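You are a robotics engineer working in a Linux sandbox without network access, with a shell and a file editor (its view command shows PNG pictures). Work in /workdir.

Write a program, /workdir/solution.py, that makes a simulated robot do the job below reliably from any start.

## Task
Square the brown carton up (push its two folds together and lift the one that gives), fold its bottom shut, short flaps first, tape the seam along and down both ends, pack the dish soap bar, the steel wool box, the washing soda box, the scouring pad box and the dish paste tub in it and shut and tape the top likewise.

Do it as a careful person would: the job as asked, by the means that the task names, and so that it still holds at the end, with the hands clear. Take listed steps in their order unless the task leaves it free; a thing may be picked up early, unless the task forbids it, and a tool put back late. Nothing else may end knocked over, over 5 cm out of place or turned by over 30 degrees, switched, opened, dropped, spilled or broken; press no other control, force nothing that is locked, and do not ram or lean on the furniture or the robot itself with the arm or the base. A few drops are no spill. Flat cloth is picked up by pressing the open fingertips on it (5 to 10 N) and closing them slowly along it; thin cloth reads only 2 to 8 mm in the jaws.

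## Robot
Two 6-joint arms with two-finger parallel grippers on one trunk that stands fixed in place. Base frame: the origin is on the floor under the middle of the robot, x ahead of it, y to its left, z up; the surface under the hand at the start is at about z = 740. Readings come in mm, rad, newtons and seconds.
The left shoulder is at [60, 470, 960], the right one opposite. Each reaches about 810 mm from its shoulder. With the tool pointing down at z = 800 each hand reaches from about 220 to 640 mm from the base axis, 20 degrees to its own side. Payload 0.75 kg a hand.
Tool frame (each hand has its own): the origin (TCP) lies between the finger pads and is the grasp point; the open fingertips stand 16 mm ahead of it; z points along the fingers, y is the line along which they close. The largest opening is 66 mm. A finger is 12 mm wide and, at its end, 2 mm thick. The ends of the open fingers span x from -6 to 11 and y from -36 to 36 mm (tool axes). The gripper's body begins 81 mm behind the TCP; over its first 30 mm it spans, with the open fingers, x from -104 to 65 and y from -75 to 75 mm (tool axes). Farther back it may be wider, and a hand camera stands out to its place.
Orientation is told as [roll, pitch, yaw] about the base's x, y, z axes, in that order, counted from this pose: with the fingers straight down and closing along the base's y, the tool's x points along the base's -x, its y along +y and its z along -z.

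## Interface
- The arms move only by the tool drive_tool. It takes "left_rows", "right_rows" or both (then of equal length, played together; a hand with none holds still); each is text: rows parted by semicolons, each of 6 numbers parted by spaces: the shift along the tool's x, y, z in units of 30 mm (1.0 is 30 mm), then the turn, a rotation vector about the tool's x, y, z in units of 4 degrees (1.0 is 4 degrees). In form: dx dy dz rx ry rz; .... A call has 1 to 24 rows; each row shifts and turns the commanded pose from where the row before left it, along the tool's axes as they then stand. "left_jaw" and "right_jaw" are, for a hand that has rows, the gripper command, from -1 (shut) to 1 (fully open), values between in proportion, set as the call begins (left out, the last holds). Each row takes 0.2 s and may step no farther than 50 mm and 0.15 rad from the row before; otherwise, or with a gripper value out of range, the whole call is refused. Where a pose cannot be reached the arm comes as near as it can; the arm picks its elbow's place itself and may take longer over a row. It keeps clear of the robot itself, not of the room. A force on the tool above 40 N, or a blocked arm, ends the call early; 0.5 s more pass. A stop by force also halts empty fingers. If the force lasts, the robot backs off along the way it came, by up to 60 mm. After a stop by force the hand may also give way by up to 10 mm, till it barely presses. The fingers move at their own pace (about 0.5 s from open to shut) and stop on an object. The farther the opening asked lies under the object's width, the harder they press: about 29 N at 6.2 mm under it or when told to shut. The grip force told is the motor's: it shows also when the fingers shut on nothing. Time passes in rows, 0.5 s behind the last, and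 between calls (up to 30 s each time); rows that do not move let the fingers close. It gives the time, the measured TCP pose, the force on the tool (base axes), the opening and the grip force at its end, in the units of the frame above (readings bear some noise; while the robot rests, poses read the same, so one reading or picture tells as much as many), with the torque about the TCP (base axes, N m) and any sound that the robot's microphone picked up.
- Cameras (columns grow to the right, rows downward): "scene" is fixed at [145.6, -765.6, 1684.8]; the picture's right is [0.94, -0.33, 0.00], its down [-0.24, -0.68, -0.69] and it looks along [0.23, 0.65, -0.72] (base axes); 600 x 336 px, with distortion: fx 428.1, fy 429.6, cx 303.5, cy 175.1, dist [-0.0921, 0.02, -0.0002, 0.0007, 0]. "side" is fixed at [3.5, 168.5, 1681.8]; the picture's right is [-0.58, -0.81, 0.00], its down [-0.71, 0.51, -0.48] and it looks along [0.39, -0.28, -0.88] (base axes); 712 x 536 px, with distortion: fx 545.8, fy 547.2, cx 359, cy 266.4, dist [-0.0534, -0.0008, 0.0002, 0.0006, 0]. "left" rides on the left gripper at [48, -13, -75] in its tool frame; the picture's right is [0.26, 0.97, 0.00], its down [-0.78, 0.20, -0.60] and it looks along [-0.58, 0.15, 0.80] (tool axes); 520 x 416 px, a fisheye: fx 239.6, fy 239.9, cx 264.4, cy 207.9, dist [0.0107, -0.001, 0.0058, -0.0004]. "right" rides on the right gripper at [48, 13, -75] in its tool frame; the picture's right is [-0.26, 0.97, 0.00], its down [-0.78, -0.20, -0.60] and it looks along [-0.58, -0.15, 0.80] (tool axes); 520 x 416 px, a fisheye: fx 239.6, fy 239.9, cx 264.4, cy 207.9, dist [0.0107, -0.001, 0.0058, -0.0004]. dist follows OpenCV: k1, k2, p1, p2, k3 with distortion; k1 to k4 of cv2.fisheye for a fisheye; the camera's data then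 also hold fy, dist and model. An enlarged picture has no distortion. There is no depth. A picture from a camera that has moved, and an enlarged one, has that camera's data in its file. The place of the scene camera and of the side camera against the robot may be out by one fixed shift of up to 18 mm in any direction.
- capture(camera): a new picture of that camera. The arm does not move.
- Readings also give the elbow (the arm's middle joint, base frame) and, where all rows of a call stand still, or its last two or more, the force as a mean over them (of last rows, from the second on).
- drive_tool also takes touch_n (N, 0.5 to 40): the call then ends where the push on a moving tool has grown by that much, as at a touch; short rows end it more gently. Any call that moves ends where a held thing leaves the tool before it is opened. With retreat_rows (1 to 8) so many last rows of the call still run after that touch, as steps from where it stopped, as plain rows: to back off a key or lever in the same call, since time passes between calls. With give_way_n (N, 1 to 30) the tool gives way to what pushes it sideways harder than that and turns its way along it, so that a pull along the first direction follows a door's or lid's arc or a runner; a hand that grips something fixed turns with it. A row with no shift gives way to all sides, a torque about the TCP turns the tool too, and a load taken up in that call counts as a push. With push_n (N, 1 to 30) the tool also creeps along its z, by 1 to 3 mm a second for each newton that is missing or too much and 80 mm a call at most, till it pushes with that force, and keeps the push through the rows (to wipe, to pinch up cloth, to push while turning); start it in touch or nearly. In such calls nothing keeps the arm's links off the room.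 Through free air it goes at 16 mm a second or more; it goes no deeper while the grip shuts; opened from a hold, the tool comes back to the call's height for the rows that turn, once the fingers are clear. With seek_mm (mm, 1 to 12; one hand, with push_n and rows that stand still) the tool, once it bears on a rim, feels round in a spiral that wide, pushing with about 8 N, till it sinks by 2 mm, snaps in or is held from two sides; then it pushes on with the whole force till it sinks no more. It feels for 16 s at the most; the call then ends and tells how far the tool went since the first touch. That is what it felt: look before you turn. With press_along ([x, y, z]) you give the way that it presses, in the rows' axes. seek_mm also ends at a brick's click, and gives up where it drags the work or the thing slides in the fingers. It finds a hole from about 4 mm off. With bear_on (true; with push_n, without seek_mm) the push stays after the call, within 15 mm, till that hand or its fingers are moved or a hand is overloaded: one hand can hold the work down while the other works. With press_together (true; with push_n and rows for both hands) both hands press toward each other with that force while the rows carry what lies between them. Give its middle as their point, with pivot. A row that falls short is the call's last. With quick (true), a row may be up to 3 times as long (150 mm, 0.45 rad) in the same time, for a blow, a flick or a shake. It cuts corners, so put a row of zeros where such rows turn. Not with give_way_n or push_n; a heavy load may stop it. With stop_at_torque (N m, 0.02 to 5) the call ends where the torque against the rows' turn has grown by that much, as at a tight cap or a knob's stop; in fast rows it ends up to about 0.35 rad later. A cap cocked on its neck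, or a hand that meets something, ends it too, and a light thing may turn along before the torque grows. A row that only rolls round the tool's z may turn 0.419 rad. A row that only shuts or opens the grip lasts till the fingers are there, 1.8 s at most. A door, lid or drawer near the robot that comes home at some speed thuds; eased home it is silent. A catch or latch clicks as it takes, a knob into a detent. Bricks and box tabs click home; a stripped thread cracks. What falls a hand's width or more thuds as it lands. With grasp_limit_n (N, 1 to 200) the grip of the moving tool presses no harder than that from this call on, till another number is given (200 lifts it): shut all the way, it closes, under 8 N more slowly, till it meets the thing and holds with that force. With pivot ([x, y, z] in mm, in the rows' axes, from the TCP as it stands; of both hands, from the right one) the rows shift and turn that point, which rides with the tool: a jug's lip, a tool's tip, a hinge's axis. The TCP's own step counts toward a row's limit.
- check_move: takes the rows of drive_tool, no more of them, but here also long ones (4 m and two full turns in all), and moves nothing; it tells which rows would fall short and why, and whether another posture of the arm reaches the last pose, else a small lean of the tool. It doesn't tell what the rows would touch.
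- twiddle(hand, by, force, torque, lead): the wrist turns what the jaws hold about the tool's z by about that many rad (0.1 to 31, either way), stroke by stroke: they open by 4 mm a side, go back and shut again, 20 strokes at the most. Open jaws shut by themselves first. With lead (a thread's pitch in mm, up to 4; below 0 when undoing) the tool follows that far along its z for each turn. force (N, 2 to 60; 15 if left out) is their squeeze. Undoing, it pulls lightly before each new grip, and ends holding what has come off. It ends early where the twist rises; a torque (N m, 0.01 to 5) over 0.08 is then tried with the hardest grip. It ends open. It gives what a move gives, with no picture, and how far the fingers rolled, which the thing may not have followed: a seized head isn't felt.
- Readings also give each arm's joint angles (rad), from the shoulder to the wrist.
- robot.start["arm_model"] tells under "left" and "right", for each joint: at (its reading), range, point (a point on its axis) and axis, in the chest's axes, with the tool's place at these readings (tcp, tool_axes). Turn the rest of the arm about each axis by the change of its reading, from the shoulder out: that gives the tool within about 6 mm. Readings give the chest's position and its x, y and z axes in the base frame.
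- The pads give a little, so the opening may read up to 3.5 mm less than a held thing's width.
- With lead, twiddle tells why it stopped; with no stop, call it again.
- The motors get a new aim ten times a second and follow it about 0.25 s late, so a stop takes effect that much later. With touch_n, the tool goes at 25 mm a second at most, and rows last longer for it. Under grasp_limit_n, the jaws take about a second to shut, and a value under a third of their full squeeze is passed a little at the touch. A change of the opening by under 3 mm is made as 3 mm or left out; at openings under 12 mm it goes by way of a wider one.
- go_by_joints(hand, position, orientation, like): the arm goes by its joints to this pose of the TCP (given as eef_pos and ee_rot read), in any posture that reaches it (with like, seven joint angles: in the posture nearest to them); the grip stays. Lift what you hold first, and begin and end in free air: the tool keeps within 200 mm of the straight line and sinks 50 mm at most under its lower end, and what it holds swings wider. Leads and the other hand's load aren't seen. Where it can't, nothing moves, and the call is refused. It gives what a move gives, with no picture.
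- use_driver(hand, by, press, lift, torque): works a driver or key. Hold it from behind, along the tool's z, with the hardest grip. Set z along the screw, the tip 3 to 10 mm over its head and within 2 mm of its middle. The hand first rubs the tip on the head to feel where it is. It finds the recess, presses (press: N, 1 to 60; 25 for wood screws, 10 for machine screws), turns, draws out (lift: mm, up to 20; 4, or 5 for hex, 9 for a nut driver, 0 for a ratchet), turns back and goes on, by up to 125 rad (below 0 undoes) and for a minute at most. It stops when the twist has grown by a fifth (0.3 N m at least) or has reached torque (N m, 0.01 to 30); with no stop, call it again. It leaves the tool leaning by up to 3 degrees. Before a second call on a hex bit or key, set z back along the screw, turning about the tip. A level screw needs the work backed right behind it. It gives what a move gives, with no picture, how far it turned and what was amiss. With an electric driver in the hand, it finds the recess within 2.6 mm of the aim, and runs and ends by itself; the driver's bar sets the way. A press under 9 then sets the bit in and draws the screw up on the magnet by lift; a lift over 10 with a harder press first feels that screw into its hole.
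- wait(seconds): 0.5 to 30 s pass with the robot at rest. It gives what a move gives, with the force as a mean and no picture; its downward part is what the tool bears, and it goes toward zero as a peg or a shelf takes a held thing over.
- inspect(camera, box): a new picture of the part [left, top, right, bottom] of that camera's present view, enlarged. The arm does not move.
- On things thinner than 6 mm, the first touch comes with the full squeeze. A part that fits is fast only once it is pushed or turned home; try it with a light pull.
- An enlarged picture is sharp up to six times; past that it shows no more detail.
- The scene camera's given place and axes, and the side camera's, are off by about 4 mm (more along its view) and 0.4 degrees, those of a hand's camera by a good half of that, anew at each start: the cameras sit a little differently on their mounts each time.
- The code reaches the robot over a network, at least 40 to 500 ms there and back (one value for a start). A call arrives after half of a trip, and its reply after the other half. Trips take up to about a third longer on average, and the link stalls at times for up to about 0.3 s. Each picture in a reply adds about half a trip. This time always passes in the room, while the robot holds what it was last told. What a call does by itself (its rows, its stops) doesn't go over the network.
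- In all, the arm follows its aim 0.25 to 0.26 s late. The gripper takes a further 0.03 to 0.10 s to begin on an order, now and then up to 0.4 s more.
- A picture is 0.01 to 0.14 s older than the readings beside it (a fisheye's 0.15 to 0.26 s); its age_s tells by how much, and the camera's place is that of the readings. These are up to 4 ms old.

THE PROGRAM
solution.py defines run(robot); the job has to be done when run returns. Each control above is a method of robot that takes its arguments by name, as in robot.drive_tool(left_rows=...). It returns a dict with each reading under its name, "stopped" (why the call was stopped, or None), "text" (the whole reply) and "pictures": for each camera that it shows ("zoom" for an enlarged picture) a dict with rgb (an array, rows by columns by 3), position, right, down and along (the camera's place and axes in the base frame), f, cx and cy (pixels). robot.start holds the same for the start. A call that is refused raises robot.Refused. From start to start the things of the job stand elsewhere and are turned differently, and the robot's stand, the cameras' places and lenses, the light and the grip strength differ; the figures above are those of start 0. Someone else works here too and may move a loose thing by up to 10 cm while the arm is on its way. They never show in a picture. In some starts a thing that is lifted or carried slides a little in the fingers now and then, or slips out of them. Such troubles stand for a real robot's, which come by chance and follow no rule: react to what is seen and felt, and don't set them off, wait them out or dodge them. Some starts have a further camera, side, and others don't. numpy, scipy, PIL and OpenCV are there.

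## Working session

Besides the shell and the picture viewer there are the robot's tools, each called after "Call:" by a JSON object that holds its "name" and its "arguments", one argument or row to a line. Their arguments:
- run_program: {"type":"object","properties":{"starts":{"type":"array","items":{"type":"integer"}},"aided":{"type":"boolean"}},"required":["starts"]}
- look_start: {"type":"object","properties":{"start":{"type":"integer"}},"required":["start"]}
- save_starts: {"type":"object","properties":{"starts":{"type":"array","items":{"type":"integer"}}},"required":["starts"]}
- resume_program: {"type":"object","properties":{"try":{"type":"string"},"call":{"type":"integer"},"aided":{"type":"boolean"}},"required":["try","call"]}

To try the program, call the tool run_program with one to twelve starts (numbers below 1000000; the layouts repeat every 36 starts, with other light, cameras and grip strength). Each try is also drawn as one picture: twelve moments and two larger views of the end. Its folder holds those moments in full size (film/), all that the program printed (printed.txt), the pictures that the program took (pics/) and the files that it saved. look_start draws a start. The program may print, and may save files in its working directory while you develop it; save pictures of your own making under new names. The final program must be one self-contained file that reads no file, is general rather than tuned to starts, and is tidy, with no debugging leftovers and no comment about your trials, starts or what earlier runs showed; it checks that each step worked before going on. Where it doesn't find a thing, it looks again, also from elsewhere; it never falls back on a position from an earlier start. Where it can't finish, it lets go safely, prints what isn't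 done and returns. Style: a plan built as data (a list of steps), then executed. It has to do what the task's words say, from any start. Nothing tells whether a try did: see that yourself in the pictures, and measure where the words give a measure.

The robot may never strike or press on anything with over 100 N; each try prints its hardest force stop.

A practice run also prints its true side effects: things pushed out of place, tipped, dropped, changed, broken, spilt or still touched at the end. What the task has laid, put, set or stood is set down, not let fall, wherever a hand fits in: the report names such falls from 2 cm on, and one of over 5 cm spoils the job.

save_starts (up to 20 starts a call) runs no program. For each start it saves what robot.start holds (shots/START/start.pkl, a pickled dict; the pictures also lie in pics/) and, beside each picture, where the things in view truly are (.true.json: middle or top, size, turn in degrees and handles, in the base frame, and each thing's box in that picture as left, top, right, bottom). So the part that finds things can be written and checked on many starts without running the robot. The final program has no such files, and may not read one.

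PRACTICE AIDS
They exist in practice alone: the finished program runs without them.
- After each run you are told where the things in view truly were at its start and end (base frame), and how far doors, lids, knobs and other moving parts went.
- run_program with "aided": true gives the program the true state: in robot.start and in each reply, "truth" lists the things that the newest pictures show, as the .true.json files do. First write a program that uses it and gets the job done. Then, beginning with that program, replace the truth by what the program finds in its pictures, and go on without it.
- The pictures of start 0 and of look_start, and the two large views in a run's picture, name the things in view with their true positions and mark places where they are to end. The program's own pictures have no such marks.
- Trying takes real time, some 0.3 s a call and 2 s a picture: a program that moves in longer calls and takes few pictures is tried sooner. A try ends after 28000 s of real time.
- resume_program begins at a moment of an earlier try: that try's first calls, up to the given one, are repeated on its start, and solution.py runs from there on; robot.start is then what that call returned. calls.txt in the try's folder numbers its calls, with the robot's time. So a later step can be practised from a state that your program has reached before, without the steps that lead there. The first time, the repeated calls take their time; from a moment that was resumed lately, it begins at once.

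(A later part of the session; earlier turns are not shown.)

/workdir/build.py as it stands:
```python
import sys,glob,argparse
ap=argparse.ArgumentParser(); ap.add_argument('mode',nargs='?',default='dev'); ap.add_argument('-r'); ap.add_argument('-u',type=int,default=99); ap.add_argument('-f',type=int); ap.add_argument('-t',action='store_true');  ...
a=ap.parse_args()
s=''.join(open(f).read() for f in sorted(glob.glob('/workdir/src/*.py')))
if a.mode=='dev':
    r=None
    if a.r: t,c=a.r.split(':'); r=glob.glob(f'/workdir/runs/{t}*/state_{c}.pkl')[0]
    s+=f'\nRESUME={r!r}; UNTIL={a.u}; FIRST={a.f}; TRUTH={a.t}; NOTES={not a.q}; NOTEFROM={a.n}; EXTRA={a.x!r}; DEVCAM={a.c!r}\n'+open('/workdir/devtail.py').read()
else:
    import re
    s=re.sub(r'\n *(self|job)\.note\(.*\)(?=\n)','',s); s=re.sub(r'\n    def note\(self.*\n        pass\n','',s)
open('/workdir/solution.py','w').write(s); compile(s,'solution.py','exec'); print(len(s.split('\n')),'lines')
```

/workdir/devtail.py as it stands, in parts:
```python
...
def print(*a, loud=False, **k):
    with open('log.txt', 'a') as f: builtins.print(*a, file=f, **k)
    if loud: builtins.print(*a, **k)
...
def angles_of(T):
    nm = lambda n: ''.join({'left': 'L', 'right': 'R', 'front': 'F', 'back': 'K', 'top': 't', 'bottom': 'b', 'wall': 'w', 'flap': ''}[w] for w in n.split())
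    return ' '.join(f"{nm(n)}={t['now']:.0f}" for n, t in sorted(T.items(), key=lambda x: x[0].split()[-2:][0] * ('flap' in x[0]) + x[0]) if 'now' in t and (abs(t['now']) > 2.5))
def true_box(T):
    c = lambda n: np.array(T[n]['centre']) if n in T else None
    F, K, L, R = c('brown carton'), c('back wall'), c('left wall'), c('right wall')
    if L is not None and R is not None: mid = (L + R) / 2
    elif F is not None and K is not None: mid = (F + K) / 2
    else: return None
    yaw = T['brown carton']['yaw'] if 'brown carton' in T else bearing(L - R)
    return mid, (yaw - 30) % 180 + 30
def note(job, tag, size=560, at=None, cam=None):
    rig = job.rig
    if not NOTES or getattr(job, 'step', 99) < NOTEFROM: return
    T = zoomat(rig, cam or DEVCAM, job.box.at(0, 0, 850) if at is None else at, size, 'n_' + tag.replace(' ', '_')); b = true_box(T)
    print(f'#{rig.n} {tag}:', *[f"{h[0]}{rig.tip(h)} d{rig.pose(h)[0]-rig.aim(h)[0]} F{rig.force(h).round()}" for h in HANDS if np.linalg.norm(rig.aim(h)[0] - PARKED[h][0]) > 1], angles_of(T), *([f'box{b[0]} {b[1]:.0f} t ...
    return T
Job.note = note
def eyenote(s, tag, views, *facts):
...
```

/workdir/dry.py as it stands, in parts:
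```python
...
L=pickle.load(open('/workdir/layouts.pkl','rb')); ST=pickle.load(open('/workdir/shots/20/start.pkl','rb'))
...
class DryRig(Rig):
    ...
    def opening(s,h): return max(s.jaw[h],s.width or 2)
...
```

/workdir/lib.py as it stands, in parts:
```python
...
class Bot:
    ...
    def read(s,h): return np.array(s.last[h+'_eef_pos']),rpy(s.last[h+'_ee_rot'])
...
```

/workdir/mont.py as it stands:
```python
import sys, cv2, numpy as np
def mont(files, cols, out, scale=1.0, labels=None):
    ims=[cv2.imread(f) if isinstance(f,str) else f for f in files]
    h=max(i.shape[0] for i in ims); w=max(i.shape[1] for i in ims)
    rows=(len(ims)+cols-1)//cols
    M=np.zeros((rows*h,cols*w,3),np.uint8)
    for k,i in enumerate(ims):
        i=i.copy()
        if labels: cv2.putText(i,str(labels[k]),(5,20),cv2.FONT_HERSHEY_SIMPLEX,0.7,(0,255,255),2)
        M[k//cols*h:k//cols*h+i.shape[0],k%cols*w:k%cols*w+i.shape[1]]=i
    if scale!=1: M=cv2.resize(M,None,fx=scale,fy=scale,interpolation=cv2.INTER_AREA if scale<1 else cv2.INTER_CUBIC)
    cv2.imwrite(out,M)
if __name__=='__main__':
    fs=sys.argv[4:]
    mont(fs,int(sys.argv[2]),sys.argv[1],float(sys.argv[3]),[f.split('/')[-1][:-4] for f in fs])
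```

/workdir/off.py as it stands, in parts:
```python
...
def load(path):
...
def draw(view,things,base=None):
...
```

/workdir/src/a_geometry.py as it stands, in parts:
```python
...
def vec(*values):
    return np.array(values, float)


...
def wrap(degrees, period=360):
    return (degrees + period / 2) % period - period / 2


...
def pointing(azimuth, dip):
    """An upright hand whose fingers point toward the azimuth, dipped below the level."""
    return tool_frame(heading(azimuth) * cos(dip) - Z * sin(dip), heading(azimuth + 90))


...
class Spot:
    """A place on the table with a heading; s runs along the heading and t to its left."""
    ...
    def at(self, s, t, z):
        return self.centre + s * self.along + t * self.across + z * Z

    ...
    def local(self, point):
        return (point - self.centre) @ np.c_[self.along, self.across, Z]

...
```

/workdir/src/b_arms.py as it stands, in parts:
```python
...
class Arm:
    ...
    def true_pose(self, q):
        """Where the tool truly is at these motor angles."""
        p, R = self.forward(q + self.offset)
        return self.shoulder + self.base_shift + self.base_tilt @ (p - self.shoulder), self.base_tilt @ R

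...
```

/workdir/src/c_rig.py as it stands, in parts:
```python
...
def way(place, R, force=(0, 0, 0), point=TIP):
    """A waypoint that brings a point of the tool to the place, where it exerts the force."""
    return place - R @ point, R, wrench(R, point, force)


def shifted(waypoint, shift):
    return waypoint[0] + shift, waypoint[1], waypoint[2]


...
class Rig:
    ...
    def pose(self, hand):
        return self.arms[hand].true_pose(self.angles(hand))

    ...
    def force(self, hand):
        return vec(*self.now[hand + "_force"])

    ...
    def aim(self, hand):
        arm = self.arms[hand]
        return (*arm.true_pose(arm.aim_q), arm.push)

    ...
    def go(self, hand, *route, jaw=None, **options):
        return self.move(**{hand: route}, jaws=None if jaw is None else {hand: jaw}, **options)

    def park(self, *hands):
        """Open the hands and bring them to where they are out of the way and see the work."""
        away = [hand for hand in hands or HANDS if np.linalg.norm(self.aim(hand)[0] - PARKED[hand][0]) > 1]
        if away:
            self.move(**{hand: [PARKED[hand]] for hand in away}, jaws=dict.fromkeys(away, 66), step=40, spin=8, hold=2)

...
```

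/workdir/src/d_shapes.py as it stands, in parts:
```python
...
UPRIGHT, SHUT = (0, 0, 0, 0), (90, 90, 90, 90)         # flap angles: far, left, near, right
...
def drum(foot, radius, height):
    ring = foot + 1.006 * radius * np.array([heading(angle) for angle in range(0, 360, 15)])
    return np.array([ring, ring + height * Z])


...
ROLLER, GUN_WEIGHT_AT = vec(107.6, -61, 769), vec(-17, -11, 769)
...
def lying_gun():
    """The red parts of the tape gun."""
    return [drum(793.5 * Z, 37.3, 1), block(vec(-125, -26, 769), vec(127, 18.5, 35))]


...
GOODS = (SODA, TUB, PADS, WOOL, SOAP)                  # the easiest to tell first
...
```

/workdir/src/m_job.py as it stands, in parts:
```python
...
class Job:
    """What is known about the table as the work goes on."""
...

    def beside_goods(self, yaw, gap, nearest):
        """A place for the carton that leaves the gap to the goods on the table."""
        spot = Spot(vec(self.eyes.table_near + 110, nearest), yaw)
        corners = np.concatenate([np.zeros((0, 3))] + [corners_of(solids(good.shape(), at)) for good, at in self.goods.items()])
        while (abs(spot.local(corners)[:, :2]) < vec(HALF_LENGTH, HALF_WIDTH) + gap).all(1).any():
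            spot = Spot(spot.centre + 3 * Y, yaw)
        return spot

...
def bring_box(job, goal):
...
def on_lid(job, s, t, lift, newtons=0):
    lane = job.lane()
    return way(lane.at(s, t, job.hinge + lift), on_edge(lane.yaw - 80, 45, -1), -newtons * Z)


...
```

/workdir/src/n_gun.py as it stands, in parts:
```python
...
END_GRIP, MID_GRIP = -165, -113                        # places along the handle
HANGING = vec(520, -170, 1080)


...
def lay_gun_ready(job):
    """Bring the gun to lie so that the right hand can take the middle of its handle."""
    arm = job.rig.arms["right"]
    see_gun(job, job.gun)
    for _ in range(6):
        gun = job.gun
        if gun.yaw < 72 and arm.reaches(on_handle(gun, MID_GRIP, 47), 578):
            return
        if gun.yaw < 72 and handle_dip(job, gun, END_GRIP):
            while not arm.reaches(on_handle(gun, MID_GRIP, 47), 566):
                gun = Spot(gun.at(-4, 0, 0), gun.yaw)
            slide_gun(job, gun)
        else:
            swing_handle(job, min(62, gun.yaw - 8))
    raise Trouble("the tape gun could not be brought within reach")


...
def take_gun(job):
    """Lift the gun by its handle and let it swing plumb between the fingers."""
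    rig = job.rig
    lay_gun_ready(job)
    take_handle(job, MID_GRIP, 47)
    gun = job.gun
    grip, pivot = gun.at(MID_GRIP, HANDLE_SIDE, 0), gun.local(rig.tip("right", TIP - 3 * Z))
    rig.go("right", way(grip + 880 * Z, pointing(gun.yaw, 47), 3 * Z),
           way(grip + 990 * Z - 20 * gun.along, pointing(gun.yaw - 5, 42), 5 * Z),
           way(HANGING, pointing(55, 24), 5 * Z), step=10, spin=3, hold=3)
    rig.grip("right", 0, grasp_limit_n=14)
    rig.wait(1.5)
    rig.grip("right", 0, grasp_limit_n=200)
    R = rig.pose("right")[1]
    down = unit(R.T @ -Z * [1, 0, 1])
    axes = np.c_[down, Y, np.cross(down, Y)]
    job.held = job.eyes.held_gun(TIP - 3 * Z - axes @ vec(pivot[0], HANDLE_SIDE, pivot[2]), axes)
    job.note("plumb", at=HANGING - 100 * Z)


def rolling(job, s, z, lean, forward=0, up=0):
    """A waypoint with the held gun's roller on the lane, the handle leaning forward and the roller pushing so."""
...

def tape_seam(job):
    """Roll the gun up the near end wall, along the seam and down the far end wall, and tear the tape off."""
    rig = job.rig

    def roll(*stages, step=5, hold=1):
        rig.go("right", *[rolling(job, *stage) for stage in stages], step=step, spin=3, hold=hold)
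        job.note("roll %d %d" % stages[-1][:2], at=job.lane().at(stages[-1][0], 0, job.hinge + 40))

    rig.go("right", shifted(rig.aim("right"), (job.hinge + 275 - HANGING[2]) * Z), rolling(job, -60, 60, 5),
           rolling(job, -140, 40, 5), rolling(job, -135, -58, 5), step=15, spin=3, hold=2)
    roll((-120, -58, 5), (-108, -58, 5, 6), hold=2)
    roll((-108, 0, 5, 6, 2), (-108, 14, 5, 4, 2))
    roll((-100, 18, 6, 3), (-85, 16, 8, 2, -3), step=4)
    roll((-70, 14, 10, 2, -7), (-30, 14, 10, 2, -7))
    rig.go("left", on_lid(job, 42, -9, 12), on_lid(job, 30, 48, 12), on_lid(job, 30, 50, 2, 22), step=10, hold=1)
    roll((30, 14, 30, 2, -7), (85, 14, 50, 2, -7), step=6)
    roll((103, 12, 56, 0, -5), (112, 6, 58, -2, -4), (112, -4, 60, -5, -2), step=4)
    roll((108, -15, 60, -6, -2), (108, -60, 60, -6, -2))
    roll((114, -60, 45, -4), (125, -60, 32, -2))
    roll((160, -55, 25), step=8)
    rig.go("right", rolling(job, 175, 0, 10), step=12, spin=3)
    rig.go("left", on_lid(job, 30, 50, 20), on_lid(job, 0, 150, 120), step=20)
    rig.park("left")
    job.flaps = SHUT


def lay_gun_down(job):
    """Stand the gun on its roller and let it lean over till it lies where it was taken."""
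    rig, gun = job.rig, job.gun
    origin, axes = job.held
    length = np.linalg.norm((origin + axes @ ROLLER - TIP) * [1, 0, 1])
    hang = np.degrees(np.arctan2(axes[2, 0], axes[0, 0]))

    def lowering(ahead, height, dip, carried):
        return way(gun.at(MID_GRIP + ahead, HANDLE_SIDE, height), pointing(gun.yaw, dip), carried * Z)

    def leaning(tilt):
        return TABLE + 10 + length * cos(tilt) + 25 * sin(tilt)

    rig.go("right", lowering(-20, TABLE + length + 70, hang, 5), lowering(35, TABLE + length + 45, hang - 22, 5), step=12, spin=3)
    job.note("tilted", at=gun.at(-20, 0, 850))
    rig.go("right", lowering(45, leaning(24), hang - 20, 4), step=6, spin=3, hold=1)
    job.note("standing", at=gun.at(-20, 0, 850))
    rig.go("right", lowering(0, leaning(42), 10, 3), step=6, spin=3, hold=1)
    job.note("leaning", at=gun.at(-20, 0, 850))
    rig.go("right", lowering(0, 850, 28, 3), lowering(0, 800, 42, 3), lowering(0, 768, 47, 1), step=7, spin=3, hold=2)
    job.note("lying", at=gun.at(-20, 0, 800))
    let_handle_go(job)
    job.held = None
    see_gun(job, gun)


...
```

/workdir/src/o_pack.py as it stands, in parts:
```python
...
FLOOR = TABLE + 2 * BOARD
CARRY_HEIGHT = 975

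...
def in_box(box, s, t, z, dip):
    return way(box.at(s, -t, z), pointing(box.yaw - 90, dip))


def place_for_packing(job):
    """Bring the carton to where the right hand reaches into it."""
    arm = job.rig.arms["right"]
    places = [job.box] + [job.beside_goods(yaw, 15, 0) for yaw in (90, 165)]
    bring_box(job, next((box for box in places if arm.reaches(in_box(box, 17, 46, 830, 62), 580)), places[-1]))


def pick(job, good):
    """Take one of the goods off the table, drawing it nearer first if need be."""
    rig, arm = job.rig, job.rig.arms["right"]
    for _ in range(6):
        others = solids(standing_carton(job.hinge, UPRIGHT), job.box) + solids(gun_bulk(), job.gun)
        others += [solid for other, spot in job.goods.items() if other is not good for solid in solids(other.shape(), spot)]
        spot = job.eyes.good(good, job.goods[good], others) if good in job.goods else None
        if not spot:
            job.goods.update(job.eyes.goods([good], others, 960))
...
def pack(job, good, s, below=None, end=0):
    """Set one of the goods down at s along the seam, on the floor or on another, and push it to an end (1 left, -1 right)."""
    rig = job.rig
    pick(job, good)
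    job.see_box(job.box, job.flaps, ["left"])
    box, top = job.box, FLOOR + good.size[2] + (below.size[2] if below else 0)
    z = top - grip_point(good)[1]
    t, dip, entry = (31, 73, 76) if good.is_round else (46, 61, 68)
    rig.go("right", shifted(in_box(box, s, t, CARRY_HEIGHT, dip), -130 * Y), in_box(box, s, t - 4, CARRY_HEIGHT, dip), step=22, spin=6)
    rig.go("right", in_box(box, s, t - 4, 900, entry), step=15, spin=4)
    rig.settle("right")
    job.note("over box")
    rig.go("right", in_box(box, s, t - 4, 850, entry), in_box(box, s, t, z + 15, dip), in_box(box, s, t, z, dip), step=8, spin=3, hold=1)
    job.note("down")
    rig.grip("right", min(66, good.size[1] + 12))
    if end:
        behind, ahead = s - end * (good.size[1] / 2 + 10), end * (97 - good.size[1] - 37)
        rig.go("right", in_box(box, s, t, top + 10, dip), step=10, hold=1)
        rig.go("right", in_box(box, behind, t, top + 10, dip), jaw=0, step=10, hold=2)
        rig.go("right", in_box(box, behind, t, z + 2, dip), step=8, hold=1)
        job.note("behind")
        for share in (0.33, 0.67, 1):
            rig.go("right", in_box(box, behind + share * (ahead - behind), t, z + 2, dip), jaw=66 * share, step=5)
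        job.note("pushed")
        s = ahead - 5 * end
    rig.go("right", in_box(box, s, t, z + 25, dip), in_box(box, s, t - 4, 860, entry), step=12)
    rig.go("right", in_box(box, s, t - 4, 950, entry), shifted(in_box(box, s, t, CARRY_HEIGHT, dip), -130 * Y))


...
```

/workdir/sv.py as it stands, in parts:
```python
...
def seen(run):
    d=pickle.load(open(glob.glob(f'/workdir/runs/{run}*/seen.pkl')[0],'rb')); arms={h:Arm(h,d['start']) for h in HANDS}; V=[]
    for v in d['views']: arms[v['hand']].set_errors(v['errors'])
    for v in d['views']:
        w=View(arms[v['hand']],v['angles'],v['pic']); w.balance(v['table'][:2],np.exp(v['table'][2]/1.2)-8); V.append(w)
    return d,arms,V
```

```bash
cd /workdir && sed 's/Kw=[0-9]* //; s/Lw=[0-9]* //; s/Rw=[0-9]* //' runs/066_start20/log.txt | cut -c1-230; python3 gunfit.py 066; python3 mont.py v/m.png 4 0.62 $(ls runs/066_start20/*n_roll.png | tail -14) runs/066_start20/*half*.png runs/066_start20/*n_over.png
```

```text
#164 roll -108 -58 5: ff(6,) rigid[-98.    2.4 -60.4] lean 3 F[-8.7 10.6 -3.4] M[ -7.2  88.8 -14. ] w22.5 box[387.5  35.5 861. ] 145
  [165] heard: rip
#165 roll -108 -30 5: ff(6, 2) rigid[-95.    2.8 -29.8] lean 3 F[-5.3  1.  -8.5] M[ 6.3 82.6 10. ] w22.5
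  [166] heard: rip
#166 roll -108 0 5: ff(6, 2) rigid[-69.4   7.7  11.1] lean -1 F[-0.7  2.2 -7.1] M[ 6.4 -5.2 10. ] w21.6
#167 roll -108 14 5: ff(4, 2) rigid[-77.3   7.7  25.6] lean 1 F[ 1.5 -3.6 -8.5] M[ 14.9 -11.3  12. ] w21.6
#168 roll -85 16 8: ff(2, -3) rigid[-73.    2.   10.6] lean 5 F[-4.  11.3  0.3] M[-12.7 -19.7 -13. ] w21.6
  [169] heard: rip, rip
#169 roll -30 14 10: ff(2, -7) rigid[-19.7   1.2  10.2] lean 8 F[-2.5 10.4  4.1] M[-2.7 -9.6 -1. ] w21.6
  [171] heard: rip, rip
  [172] heard: rip, rip
#172 roll 30 14 30: ff(2, -7) rigid[41.7  1.6  8.9] lean 28 F[-3.  -6.7 -0.9] M[-12.2   4.5  -5. ] w21.6
  [174] heard: rip, rip, rip
#175 roll 85 14 50: ff(2, -7) rigid[94.2 -0.5  7.8] lean 48 F[-6.6 -8.8 -1.3] M[  5.6  35.6 -11. ] w21.6 box[389.  37. 861.] 145
#177 roll 105 14 50: ff(2, -5) rigid[122.2  -1.4  -0.7] lean 47 F[-6.8 -9.3 -5.8] M[  7.  -37.4 -15. ] w21.6 box[389.  37. 861.] 145
#179 roll 120 12 50: ff(2, -3) rigid[133.3  -0.7   4. ] lean 48 F[-8.4 -9.8 -6.6] M[  2.3 -46.  -13. ] w21.6 box[389.  37. 861.] 145
#181 roll 135 12 50: ff(2, 0) rigid[144.2   1.3  16.1] lean 49 F[-9.  -9.5 -5.6] M[ -1.9 -50.4 -16. ] w21.6 box[388.   36.5 861. ] 145
#183 roll 135 -5 50: ff(0, 0) rigid[136.9   2.3   4.6] lean 51 F[ 2.2  1.3 -1. ] M[ -9.1 -45.9  19. ] w21.6 box[388.   36.5 861. ] 145
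#185 roll 125 -20 50: ff(0, 0) rigid[123.1   1.4 -17.1] lean 51 F[ 9.7 11.2 -3.9] M[ -7.3 -48.2  20. ] w21.6 box[388.   36.5 861. ] 145
#187 roll 125 -40 50: ff(0, -3) rigid[128.1   0.3 -43.7] lean 49 F[ 0.6 -1.1 -2.7] M[ -0.8 -32.   15. ] w21.6 box[388.   36.5 861. ] 145
#189 roll 112 -40 50: ff(-6, -3) rigid[102.2  -0.2 -42.3] lean 51 F[10.6 10.3 -4. ] M[ -5.2 -95.6   6. ] w22.5 box[388.   36.5 861. ] 145
#191 roll 105 -25 50: ff(-10, -3) rigid[ 84.4   2.  -26.3] lean 52 F[ 8.9  7.8 -7. ] M[  31.2 -122.   -19. ] w24.3 box[388.   36.5 861. ] 145
#193 roll 105 -60 50: ff(-10, -6) rigid[ 87.8   2.5 -53.1] lean 52 F[ 8.6 -0.2  2.9] M[  6.5 -73.   -1. ] w24.3 box[388.  36. 861.] 145
#195 roll 105 -60 30: ff(-6, -6) rigid[107.5   2.7 -57.2] lean 31 F[12.1  6.9 -0.1] M[  9.6 -86.9   1. ] w24.3 box[388.  36. 861.] 145
#197 roll 140 -60 30: ff() rigid[137.5   1.4 -51. ] lean 31 F[-5.4 -7.8 -4.6] M[ -2.4 -38.2 -16. ] w23.7 box[388.  36. 861.] 145
  [198] heard: snap
#199 roll 190 -60 30: ff() rigid[187.7   2.8 -51.9] lean 31 F[-6.9 -8.6 -6.1] M[  5.2 -30.  -16. ] w23.7 box[388.  36. 861.] 145
#201 roll 240 0 20: ff() rigid[239.8   3.    8. ] lean 20 F[-3.4 -6.5 -9.1] M[ 12.1 -20.9 -12. ] w22.8 box[388.  36. 861.] 145
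#205 tilted: r[ 635.7  -64.7 1016.3] d[-1.2 -0.4  4.3] F[-10.  -4.  -2.] Kb=90 Fb=90 Lb=93 Rb=91 box[388.  36. 861.] 145 tilt90
#207 standing: r[642.2 -56.3 972.1] d[ 0.9 -1.1  4.4] F[-10.  -6.  -0.] Kb=90 Fb=90 Lb=93 Rb=91 box[388.  36. 861.] 145 tilt90
#209 leaning: r[624.4 -95.1 956.7] d[ 2.3  0.7 20.7] F[7. 3. 2.] Kb=90 Fb=90 Lb=93 Rb=91 box[388.  36. 861.] 145 tilt90
#212 lying: r[623.5 -95.5 770. ] d[1.4 0.4 1.9] F[-6. -5.  2.] Lb=93 Rb=91 box[388.  36. 861.] 145 tilt90
   eyes #216 tape gun: [652.89, 24.4, 64.13] 0.99 120
   eyes #223 standing carton: [386.85, 22.67, 96.63, 87.37, 89.96, 87.75, 90.0] 0.92 361
#230 squeezed: l[375.9 126.8 829.4] d[0.7 3.3 1.4] F[-5. 16.  1.] r[400.1 -78.1 827.2] d[ 1.4  0.  -0.8] F[ -3. -16.   2.] Kb=90 Fb=90 Lb=90 Rb=91 box[389.   25.  861.5] 99 tilt90
#232 lifted: l[373.2 126.4 866. ] d[-2.   2.9 -1.9] F[ 2.  9. -8.] r[400.2 -78.  865.3] d[ 1.5  0.1 -2.6] F[  2. -10.  -5.] Kb=90 Fb=90 Lb=90 Rb=91 Lt=4 box[388.   24.5 896.5] 100 tilt90
#234 half: l[380.9 119.9 868.5] d[0.2 2.3 0.5] F[-6. 15.  5.] r[393.1 -85.5 862.3] d[ 0.8 -0.5 -5.7] F[  9. -10.  -6.] Kb=90 Fb=90 Lb=90 Rb=91 Lt=4 box[357.   15.5 870. ] 95 tilt1
#236 rolled: l[386.4 114.5 868.6] d[0.4 3.  0.8] F[-6. 13.  4.] r[387.9 -91.5 863.9] d[ 1.8  0.  -4. ] F[ 7. -8. -4.] Fb=90 Lb=90 Rb=91 Lt=3 box[382.  12. 839.] 88 tilt90
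#238 set: l[387.9 114.  827.3] d[1.9 2.5 1.4] F[-4. 14.  3.] r[385.2 -91.9 822.5] d[-0.9 -0.4 -3.5] F[ -4. -14.   3.] Fb=90 Lb=90 Rb=91 Lt=3 box[383.   11.5 798. ] 87 tilt90
   eyes #242 standing carton: [385.22, 14.22, 87.39, 1.04, 0.55, 0.11, -1.51] 0.94 322
#243 over: Lb=90 Rb=90 box[381.5  12.  792. ] 88 tilt90Traceback (most recent call last):
  File "/workdir/gunfit.py", line 24, in <module>
    tc=tc or v.table_colour(); v.balance(*tc)
                               ~~~~~~~~~^^^^^
TypeError: __main__.View.balance() argument after * must be an iterable, not NoneType
```

View /workdir/v/m.png

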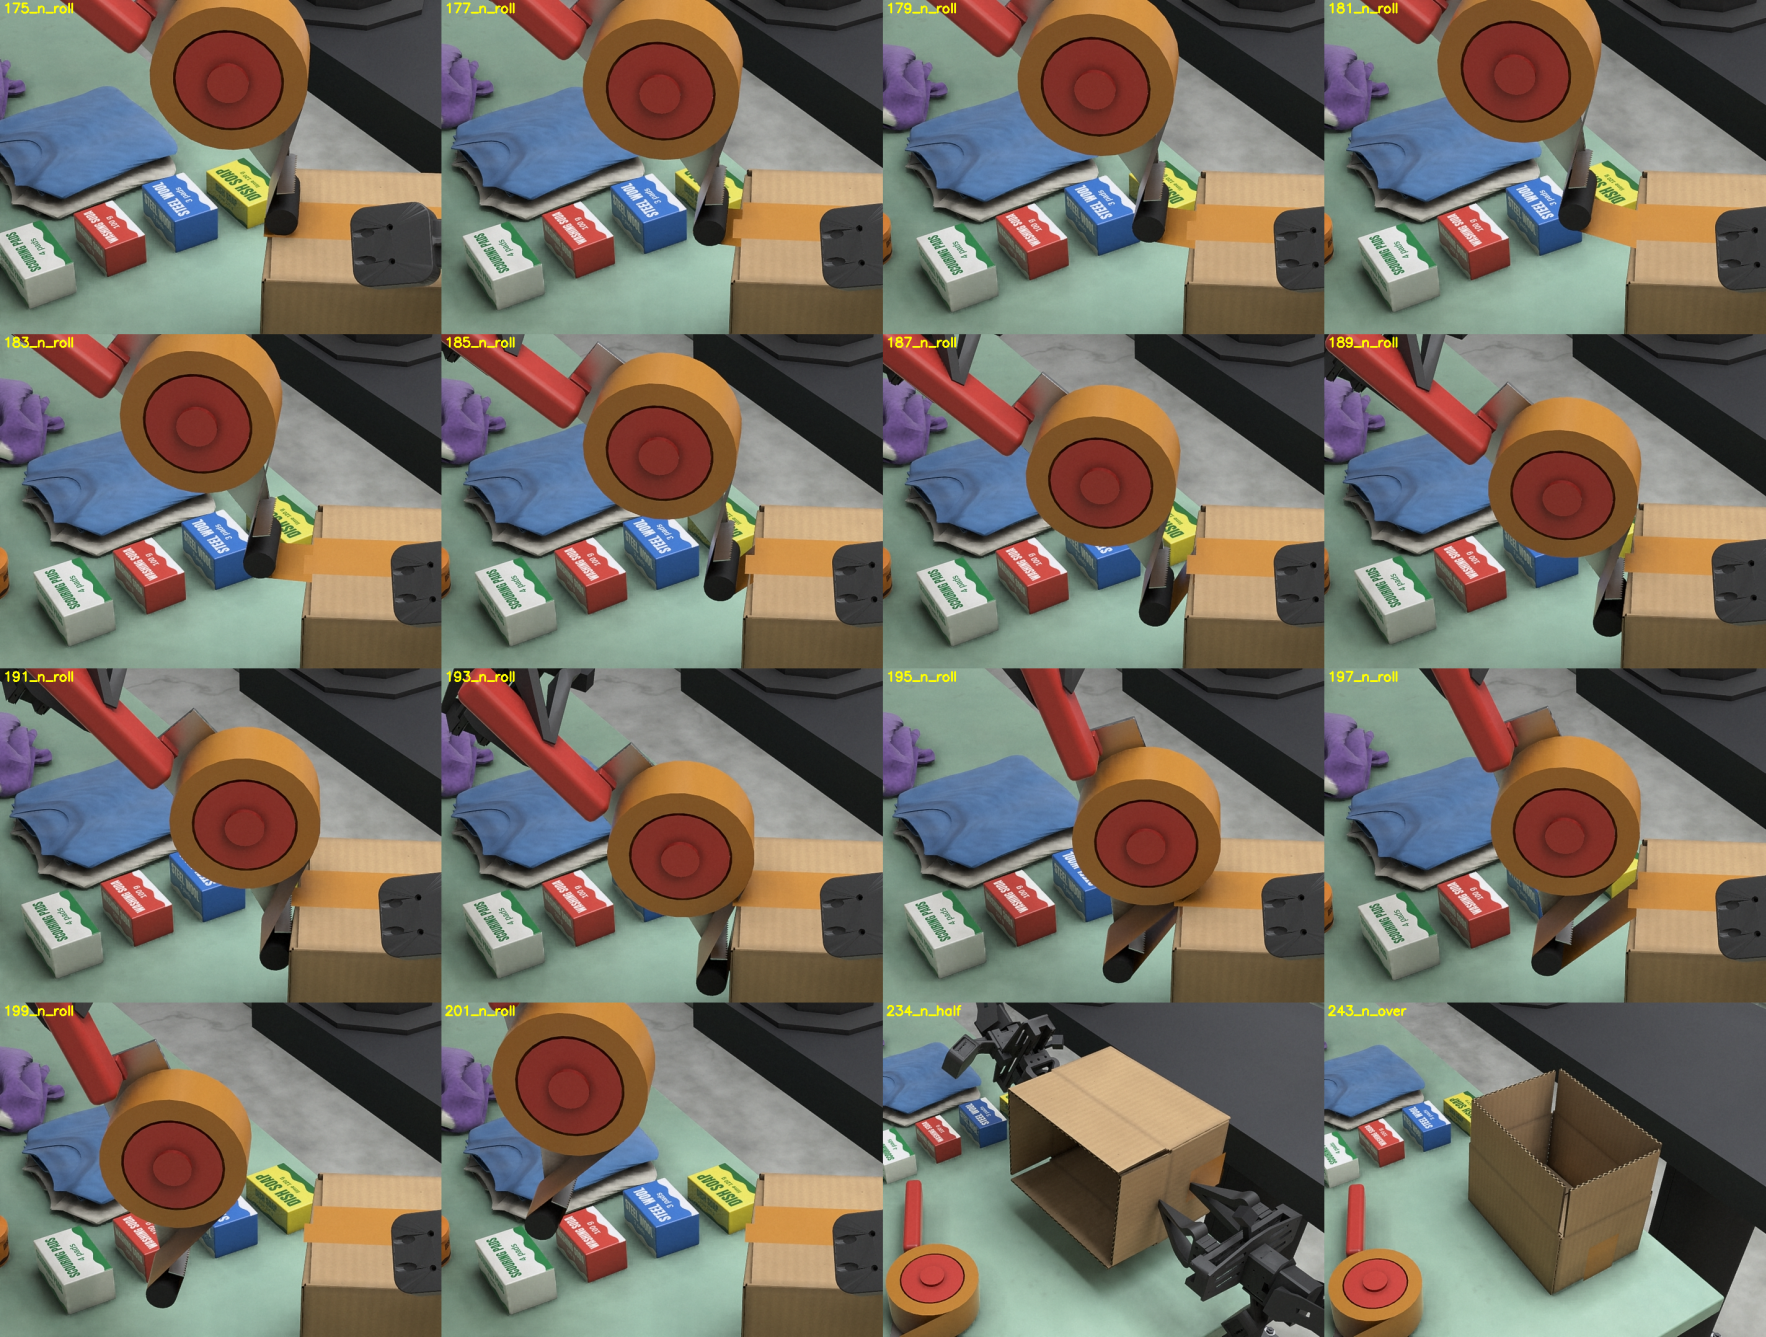

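```bash
cd /workdir && cat sv.py vw.py && cat > /tmp/hg.py <<'E'
exec(open('/workdir/sv.py').read())
T=[]
for run in ('065_start20','065_start26','065_start33'):
    d,arms,V=seen(run)
    f=next(f for f in d['finds'] if f[0]=='held gun'); 
    st=sorted(glob.glob(f'/workdir/runs/{run}/state_*.pkl'),key=lambda x:int(x.split('_')[-1][:-4]))
    class U(pickle.Unpickler):
        def find_class(s,m,n): return globals()[n] if m=='devsol' else super().find_class(m,n)
    S=next(S for S in (U(open(x,'rb')).load() for x in st) if S['index']==9); o,A=S['job']['held']
    vs=[V[i] for i in f[2]]; p,R=arms['right'].true_pose(vs[1].angles)
    B=[p+(o+b@A.T)@R.T for b in lying_gun()]; rol=[p+(o+drum(vec(107.6,-61,743),12,52)@A.T)@R.T]
    T+=[draw(v,[(B,'red'),(rol,'red')]) for v in vs]
cv2.imwrite('/workdir/v/m.png',cv2.resize(np.vstack([np.hstack(T[0::2]),np.hstack(T[1::2])]),None,fx=.6,fy=.6,interpolation=cv2.INTER_AREA))
E
python3 /tmp/hg.py
```

```text
# offline access to a run's seen.pkl
exec(open('/workdir/off.py').read())
def seen(run):
    d=pickle.load(open(glob.glob(f'/workdir/runs/{run}*/seen.pkl')[0],'rb')); arms={h:Arm(h,d['start']) for h in HANDS}; V=[]
    for v in d['views']: arms[v['hand']].set_errors(v['errors'])
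    for v in d['views']:
        w=View(arms[v['hand']],v['angles'],v['pic']); w.balance(v['table'][:2],np.exp(v['table'][2]/1.2)-8); V.append(w)
    return d,arms,V
import pickle,sys,cv2,numpy as np
def sheet(ims,cols,scale,out='/workdir/v/m.png'):
    ims=[cv2.resize(i,None,fx=scale,fy=scale,interpolation=cv2.INTER_AREA) for i in ims]
    while len(ims)%cols: ims.append(ims[0]*0)
    cv2.imwrite(out,np.vstack([np.hstack(ims[i:i+cols]) for i in range(0,len(ims),cols)]))
if __name__=='__main__':
    d=pickle.load(open(sys.argv[1],'rb')); sheet([v['pic']['rgb'][:,:,::-1].copy() for v in d['views']],6,0.62)
```

View /workdir/v/m.png

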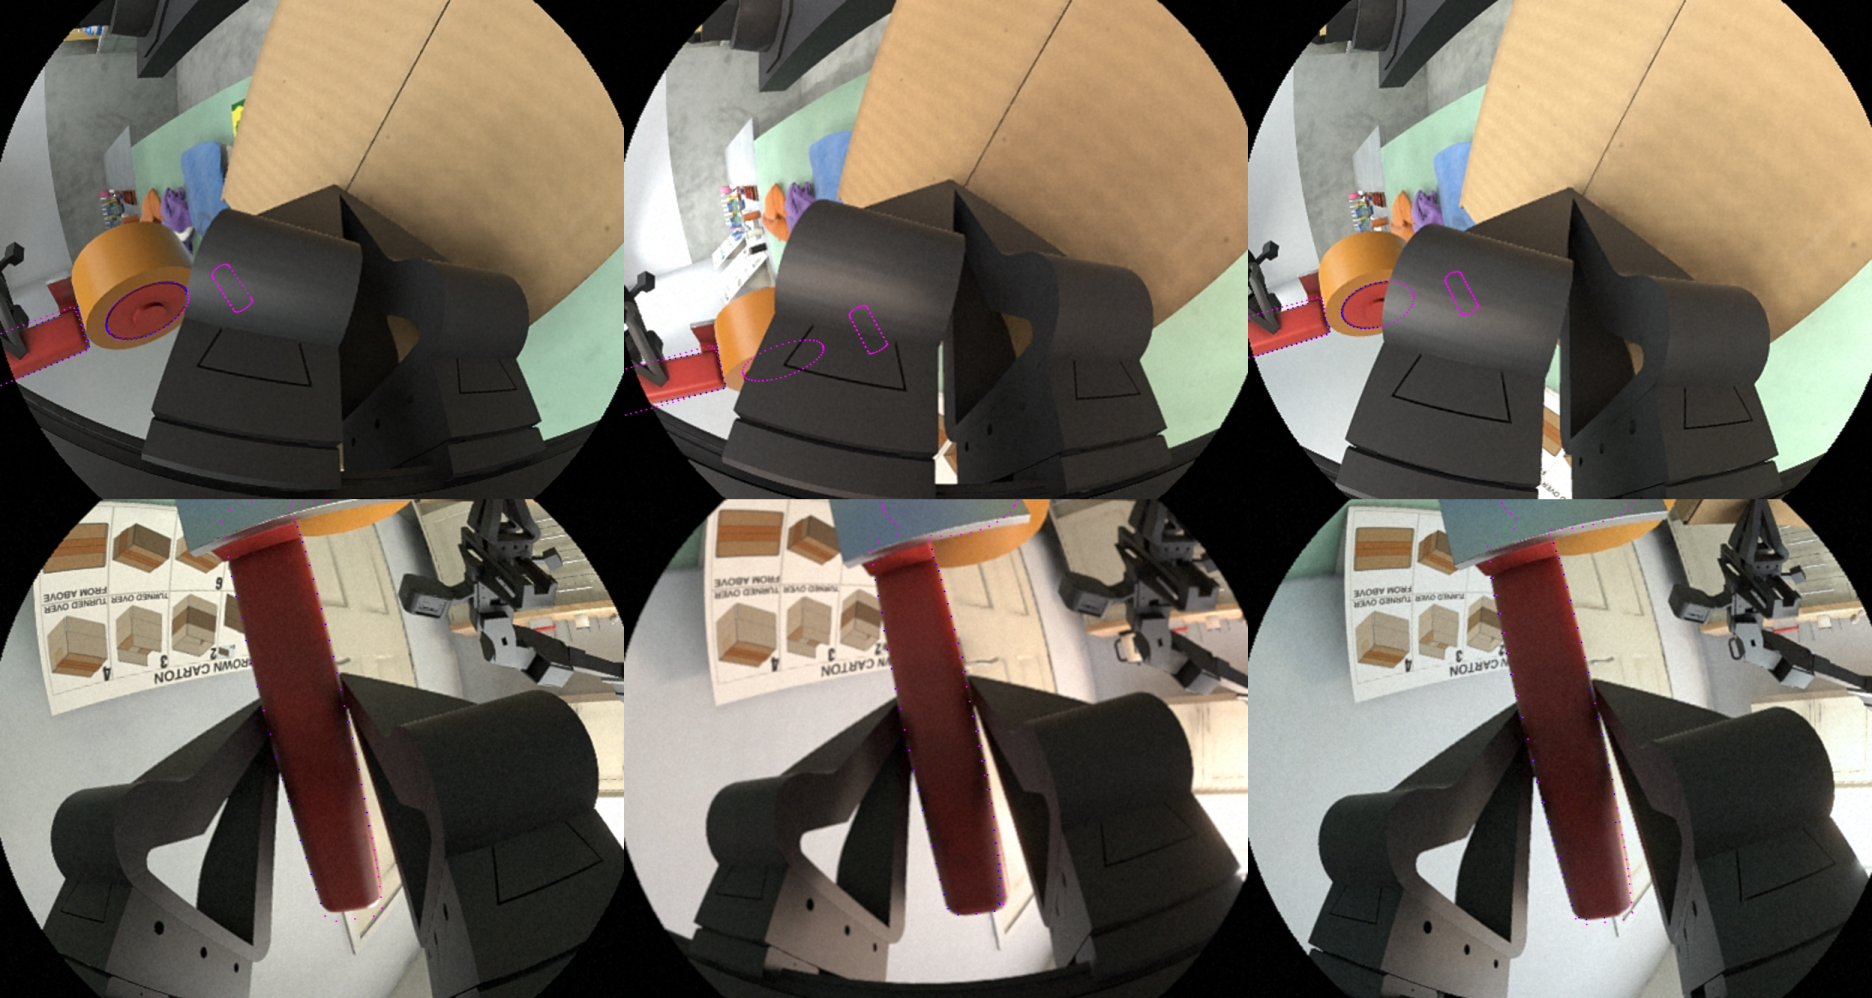

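```bash
cd /workdir
python3 - <<'E'
s=open('src/n_gun.py').read()
a=s.index("def tape_seam"); b=s.index("def lay_gun_down")
s=s[:a]+'''def tape_seam(job):
    """Roll the gun up the near end wall, along the seam and down the far end wall, and tear the tape off."""
    rig = job.rig

    def roll(*stages, step=5):
        """Tells how many rips of unrolling tape were heard."""
        rig.sounds = ""
        rig.go("right", *[rolling(job, *stage) for stage in stages], step=step, spin=3, hold=2)
        job.note("roll %d %d" % stages[-1][:2], at=job.lane().at(stages[-1][0], 0, job.hinge + 50), size=400)
        return rig.sounds.count("rip")

    def along_wall(end, lean, first, last):
        for newtons in (6, 8, 10):
            pressed = end * (120 - 2 * newtons)
            roll((end * 135, first, lean), (end * 120, first, lean), (pressed, first, lean, -end * newtons), step=7)
            if roll((pressed, last, lean, -end * newtons, -2 * end)):
                return

    rig.go("right", shifted(rig.aim("right"), 75 * Z), rolling(job, -60, 35, 5), rolling(job, -140, 25, 5), step=15, spin=3)
    along_wall(-1, 5, -55, -15)
    roll((-112, 0, 6, 4, 2), (-110, 11, 7, 2), (-98, 15, 8, 2, -4), (-85, 14, 10, 2, -7), step=4)
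    roll((-30, 14, 10, 2, -7))
    rig.go("left", on_lid(job, 42, -9, 12), on_lid(job, -20, 48, 12), on_lid(job, -20, 50, 2, 22), step=10, hold=1)
    roll((30, 14, 25, 2, -7), (85, 14, 40, 2, -7), (112, 14, 45, 2, -5), step=6)
    roll((135, 10, 60))
    along_wall(1, 82, -10, -58)
    roll((150, -50, 55), (200, -20, 20), step=8)
    roll((225, 10, 10), step=8)
    rig.go("left", on_lid(job, -20, 50, 20), on_lid(job, -20, 150, 120), step=20)
    rig.park("left")
    job.flaps = SHUT


'''+s[b:]
s=s.replace("HANGING = vec(520, -170, 1080)\n","")
s=s.replace("way(HANGING, pointing(55, 24), 5 * Z)","way(hanging, pointing(job.box.yaw - 90, 24), 5 * Z)").replace("at=HANGING - 100 * Z","at=hanging - 100 * Z")
s=s.replace("    gun = job.gun\n    grip, pivot","    gun, hanging = job.gun, job.lane().at(200, -105, job.hinge + 175)\n    grip, pivot")
open('src/n_gun.py','w').write(s)
s=open('src/o_pack.py').read()
a=s.index("def place_for_packing"); b=s.index("def pick")
s=s[:a]+'''def place_for_packing(job):
    """Turn the carton so that the right hand reaches into it over a long wall."""
    bring_box(job, job.beside_goods(180, 40, 0, max(330, job.eyes.table_near + 88)))


'''+s[b:]
s=s.replace("CARRY_HEIGHT = 975","CARRY_HEIGHT = 962")
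s=s.replace('''    rig.go("right", shifted(in_box(box, s, t, CARRY_HEIGHT, dip), -130 * Y), in_box(box, s, t - 4, CARRY_HEIGHT, dip), step=22, spin=6)
    rig.go("right", in_box(box, s, t - 4, 900, entry), step=15, spin=4)
''','''    outside, inside = in_box(box, s, -130, CARRY_HEIGHT, dip), in_box(box, s, t - 28, CARRY_HEIGHT, dip)
    rig.go("right", outside, inside, step=22, spin=6)
    rig.go("right", in_box(box, s, t - 24, 915, dip + 2), in_box(box, s, t - 6, 885, entry - 2), step=15, spin=4)
''')
s=s.replace('''    rig.go("right", in_box(box, s, t - 4, 950, entry), shifted(in_box(box, s, t, CARRY_HEIGHT, dip), -130 * Y))''',
'''    rig.go("right", in_box(box, s, t - 24, 915, dip + 2), in_box(box, s, t - 50, 950, dip), outside)''')
open('src/o_pack.py','w').write(s)
s=open('src/m_job.py').read()
s=s.replace("def beside_goods(self, yaw, gap, nearest):","def beside_goods(self, yaw, gap, nearest, x=None):").replace("vec(self.eyes.table_near + 110, nearest)","vec(x or self.eyes.table_near + 110, nearest)")
open('src/m_job.py','w').write(s)
s=open('devtail.py').read()
s=s.replace("    return T\nJob.note","""    if job.held and tag.startswith('roll '):
        lane = job.lane(); L = lambda v: np.array([v @ lane.along, v @ lane.across, v[2]]); p, R = rig.pose('right'); o, A = job.held; u = R @ A[:, 0]
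        print(f'      rigid{lane.local(p+R@(o+A@ROLLER))-job.hinge*Z} lean {np.degrees(np.arctan2(-u@lane.along,-u[2])):.0f} F{L(rig.force("right"))} M{L(np.array(rig.now["right_moment"]))*100} w{rig.opening("right")}')
    return T
Job.note""")
s=s.replace("for n, t in sorted(T.items(), key=lambda x: x[0].split()[-2:][0] * ('flap' in x[0]) + x[0]) if 'now' in t and (abs(t['now']) > 2.5))","for n, t in sorted(T.items(), key=lambda x: x[0].split()[-2:][0] * ('flap' in x[0]) + x[0]) if 'now' in t and (abs(t['now']) > 2.5) and not ('wall' in n and (n != 'left wall' or 86 < t['now'] < 92)))")
s=s.replace("*([f'box{b[0]} {b[1]:.0f} tilt{T.get(\"brown carton\",{}).get(\"tilt\")}'] if b else []))","*([f'box{b[0]} {b[1]:.0f}' + (f' tilt{tl}' if tl not in (90, None) else '')] if b else []), *(goods_of(T, b) if 12 < getattr(job, 'step', 0) < 21 else []))")
s=s.replace("b = true_box(T)\n","b = true_box(T); tl = T.get('brown carton', {}).get('tilt')\n")
s=s.replace("def note(job,","""def goods_of(T, b):
    out = []
    for g in GOODS:
        if g.name in T and b:
            t = T[g.name]; l = Spot(b[0], b[1]).local(np.array(t['centre']))
            if abs(l[0]) < 130 and abs(l[1]) < 100: out.append(f"{g.name.split()[1]}{np.int32(l.round())} y{wrap(t['yaw'] - b[1] - 90, 180):.0f} t{t.get('tilt')}")
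    return out
def note(job,""")
s=s.replace("(yaw - 30) % 180 + 30","(yaw - 45) % 180 + 45")
open('devtail.py','w').write(s)
E
python3 dry.py 20 7:24 -i; python3 build.py -r 065_start20:160
```

```text
20 t=1007 ready=[0 0],62 box7=[380  30],145 box12=[358   0],180 12:take_fa 18:take_fa
7 b hands n=1 20:-14 m235,m236,m266
7 l far n=1 20:-5 m264
9 b hands n=1 20:-26 n169,n180,n184
13 r bigcam-box n=1 20:-3 o78,o80,o83,o85,o88
14 r bigcam-box n=1 20:-3 o78,o80,o85,o88
15 r bigcam-box n=1 20:-0 o78,o80
19 b hands n=1 20:-0 m201
20 b hands n=1 20:-14 m235,m236,m266
22 b hands n=1 20:-26 n169,n180,n184
1744 lines
```

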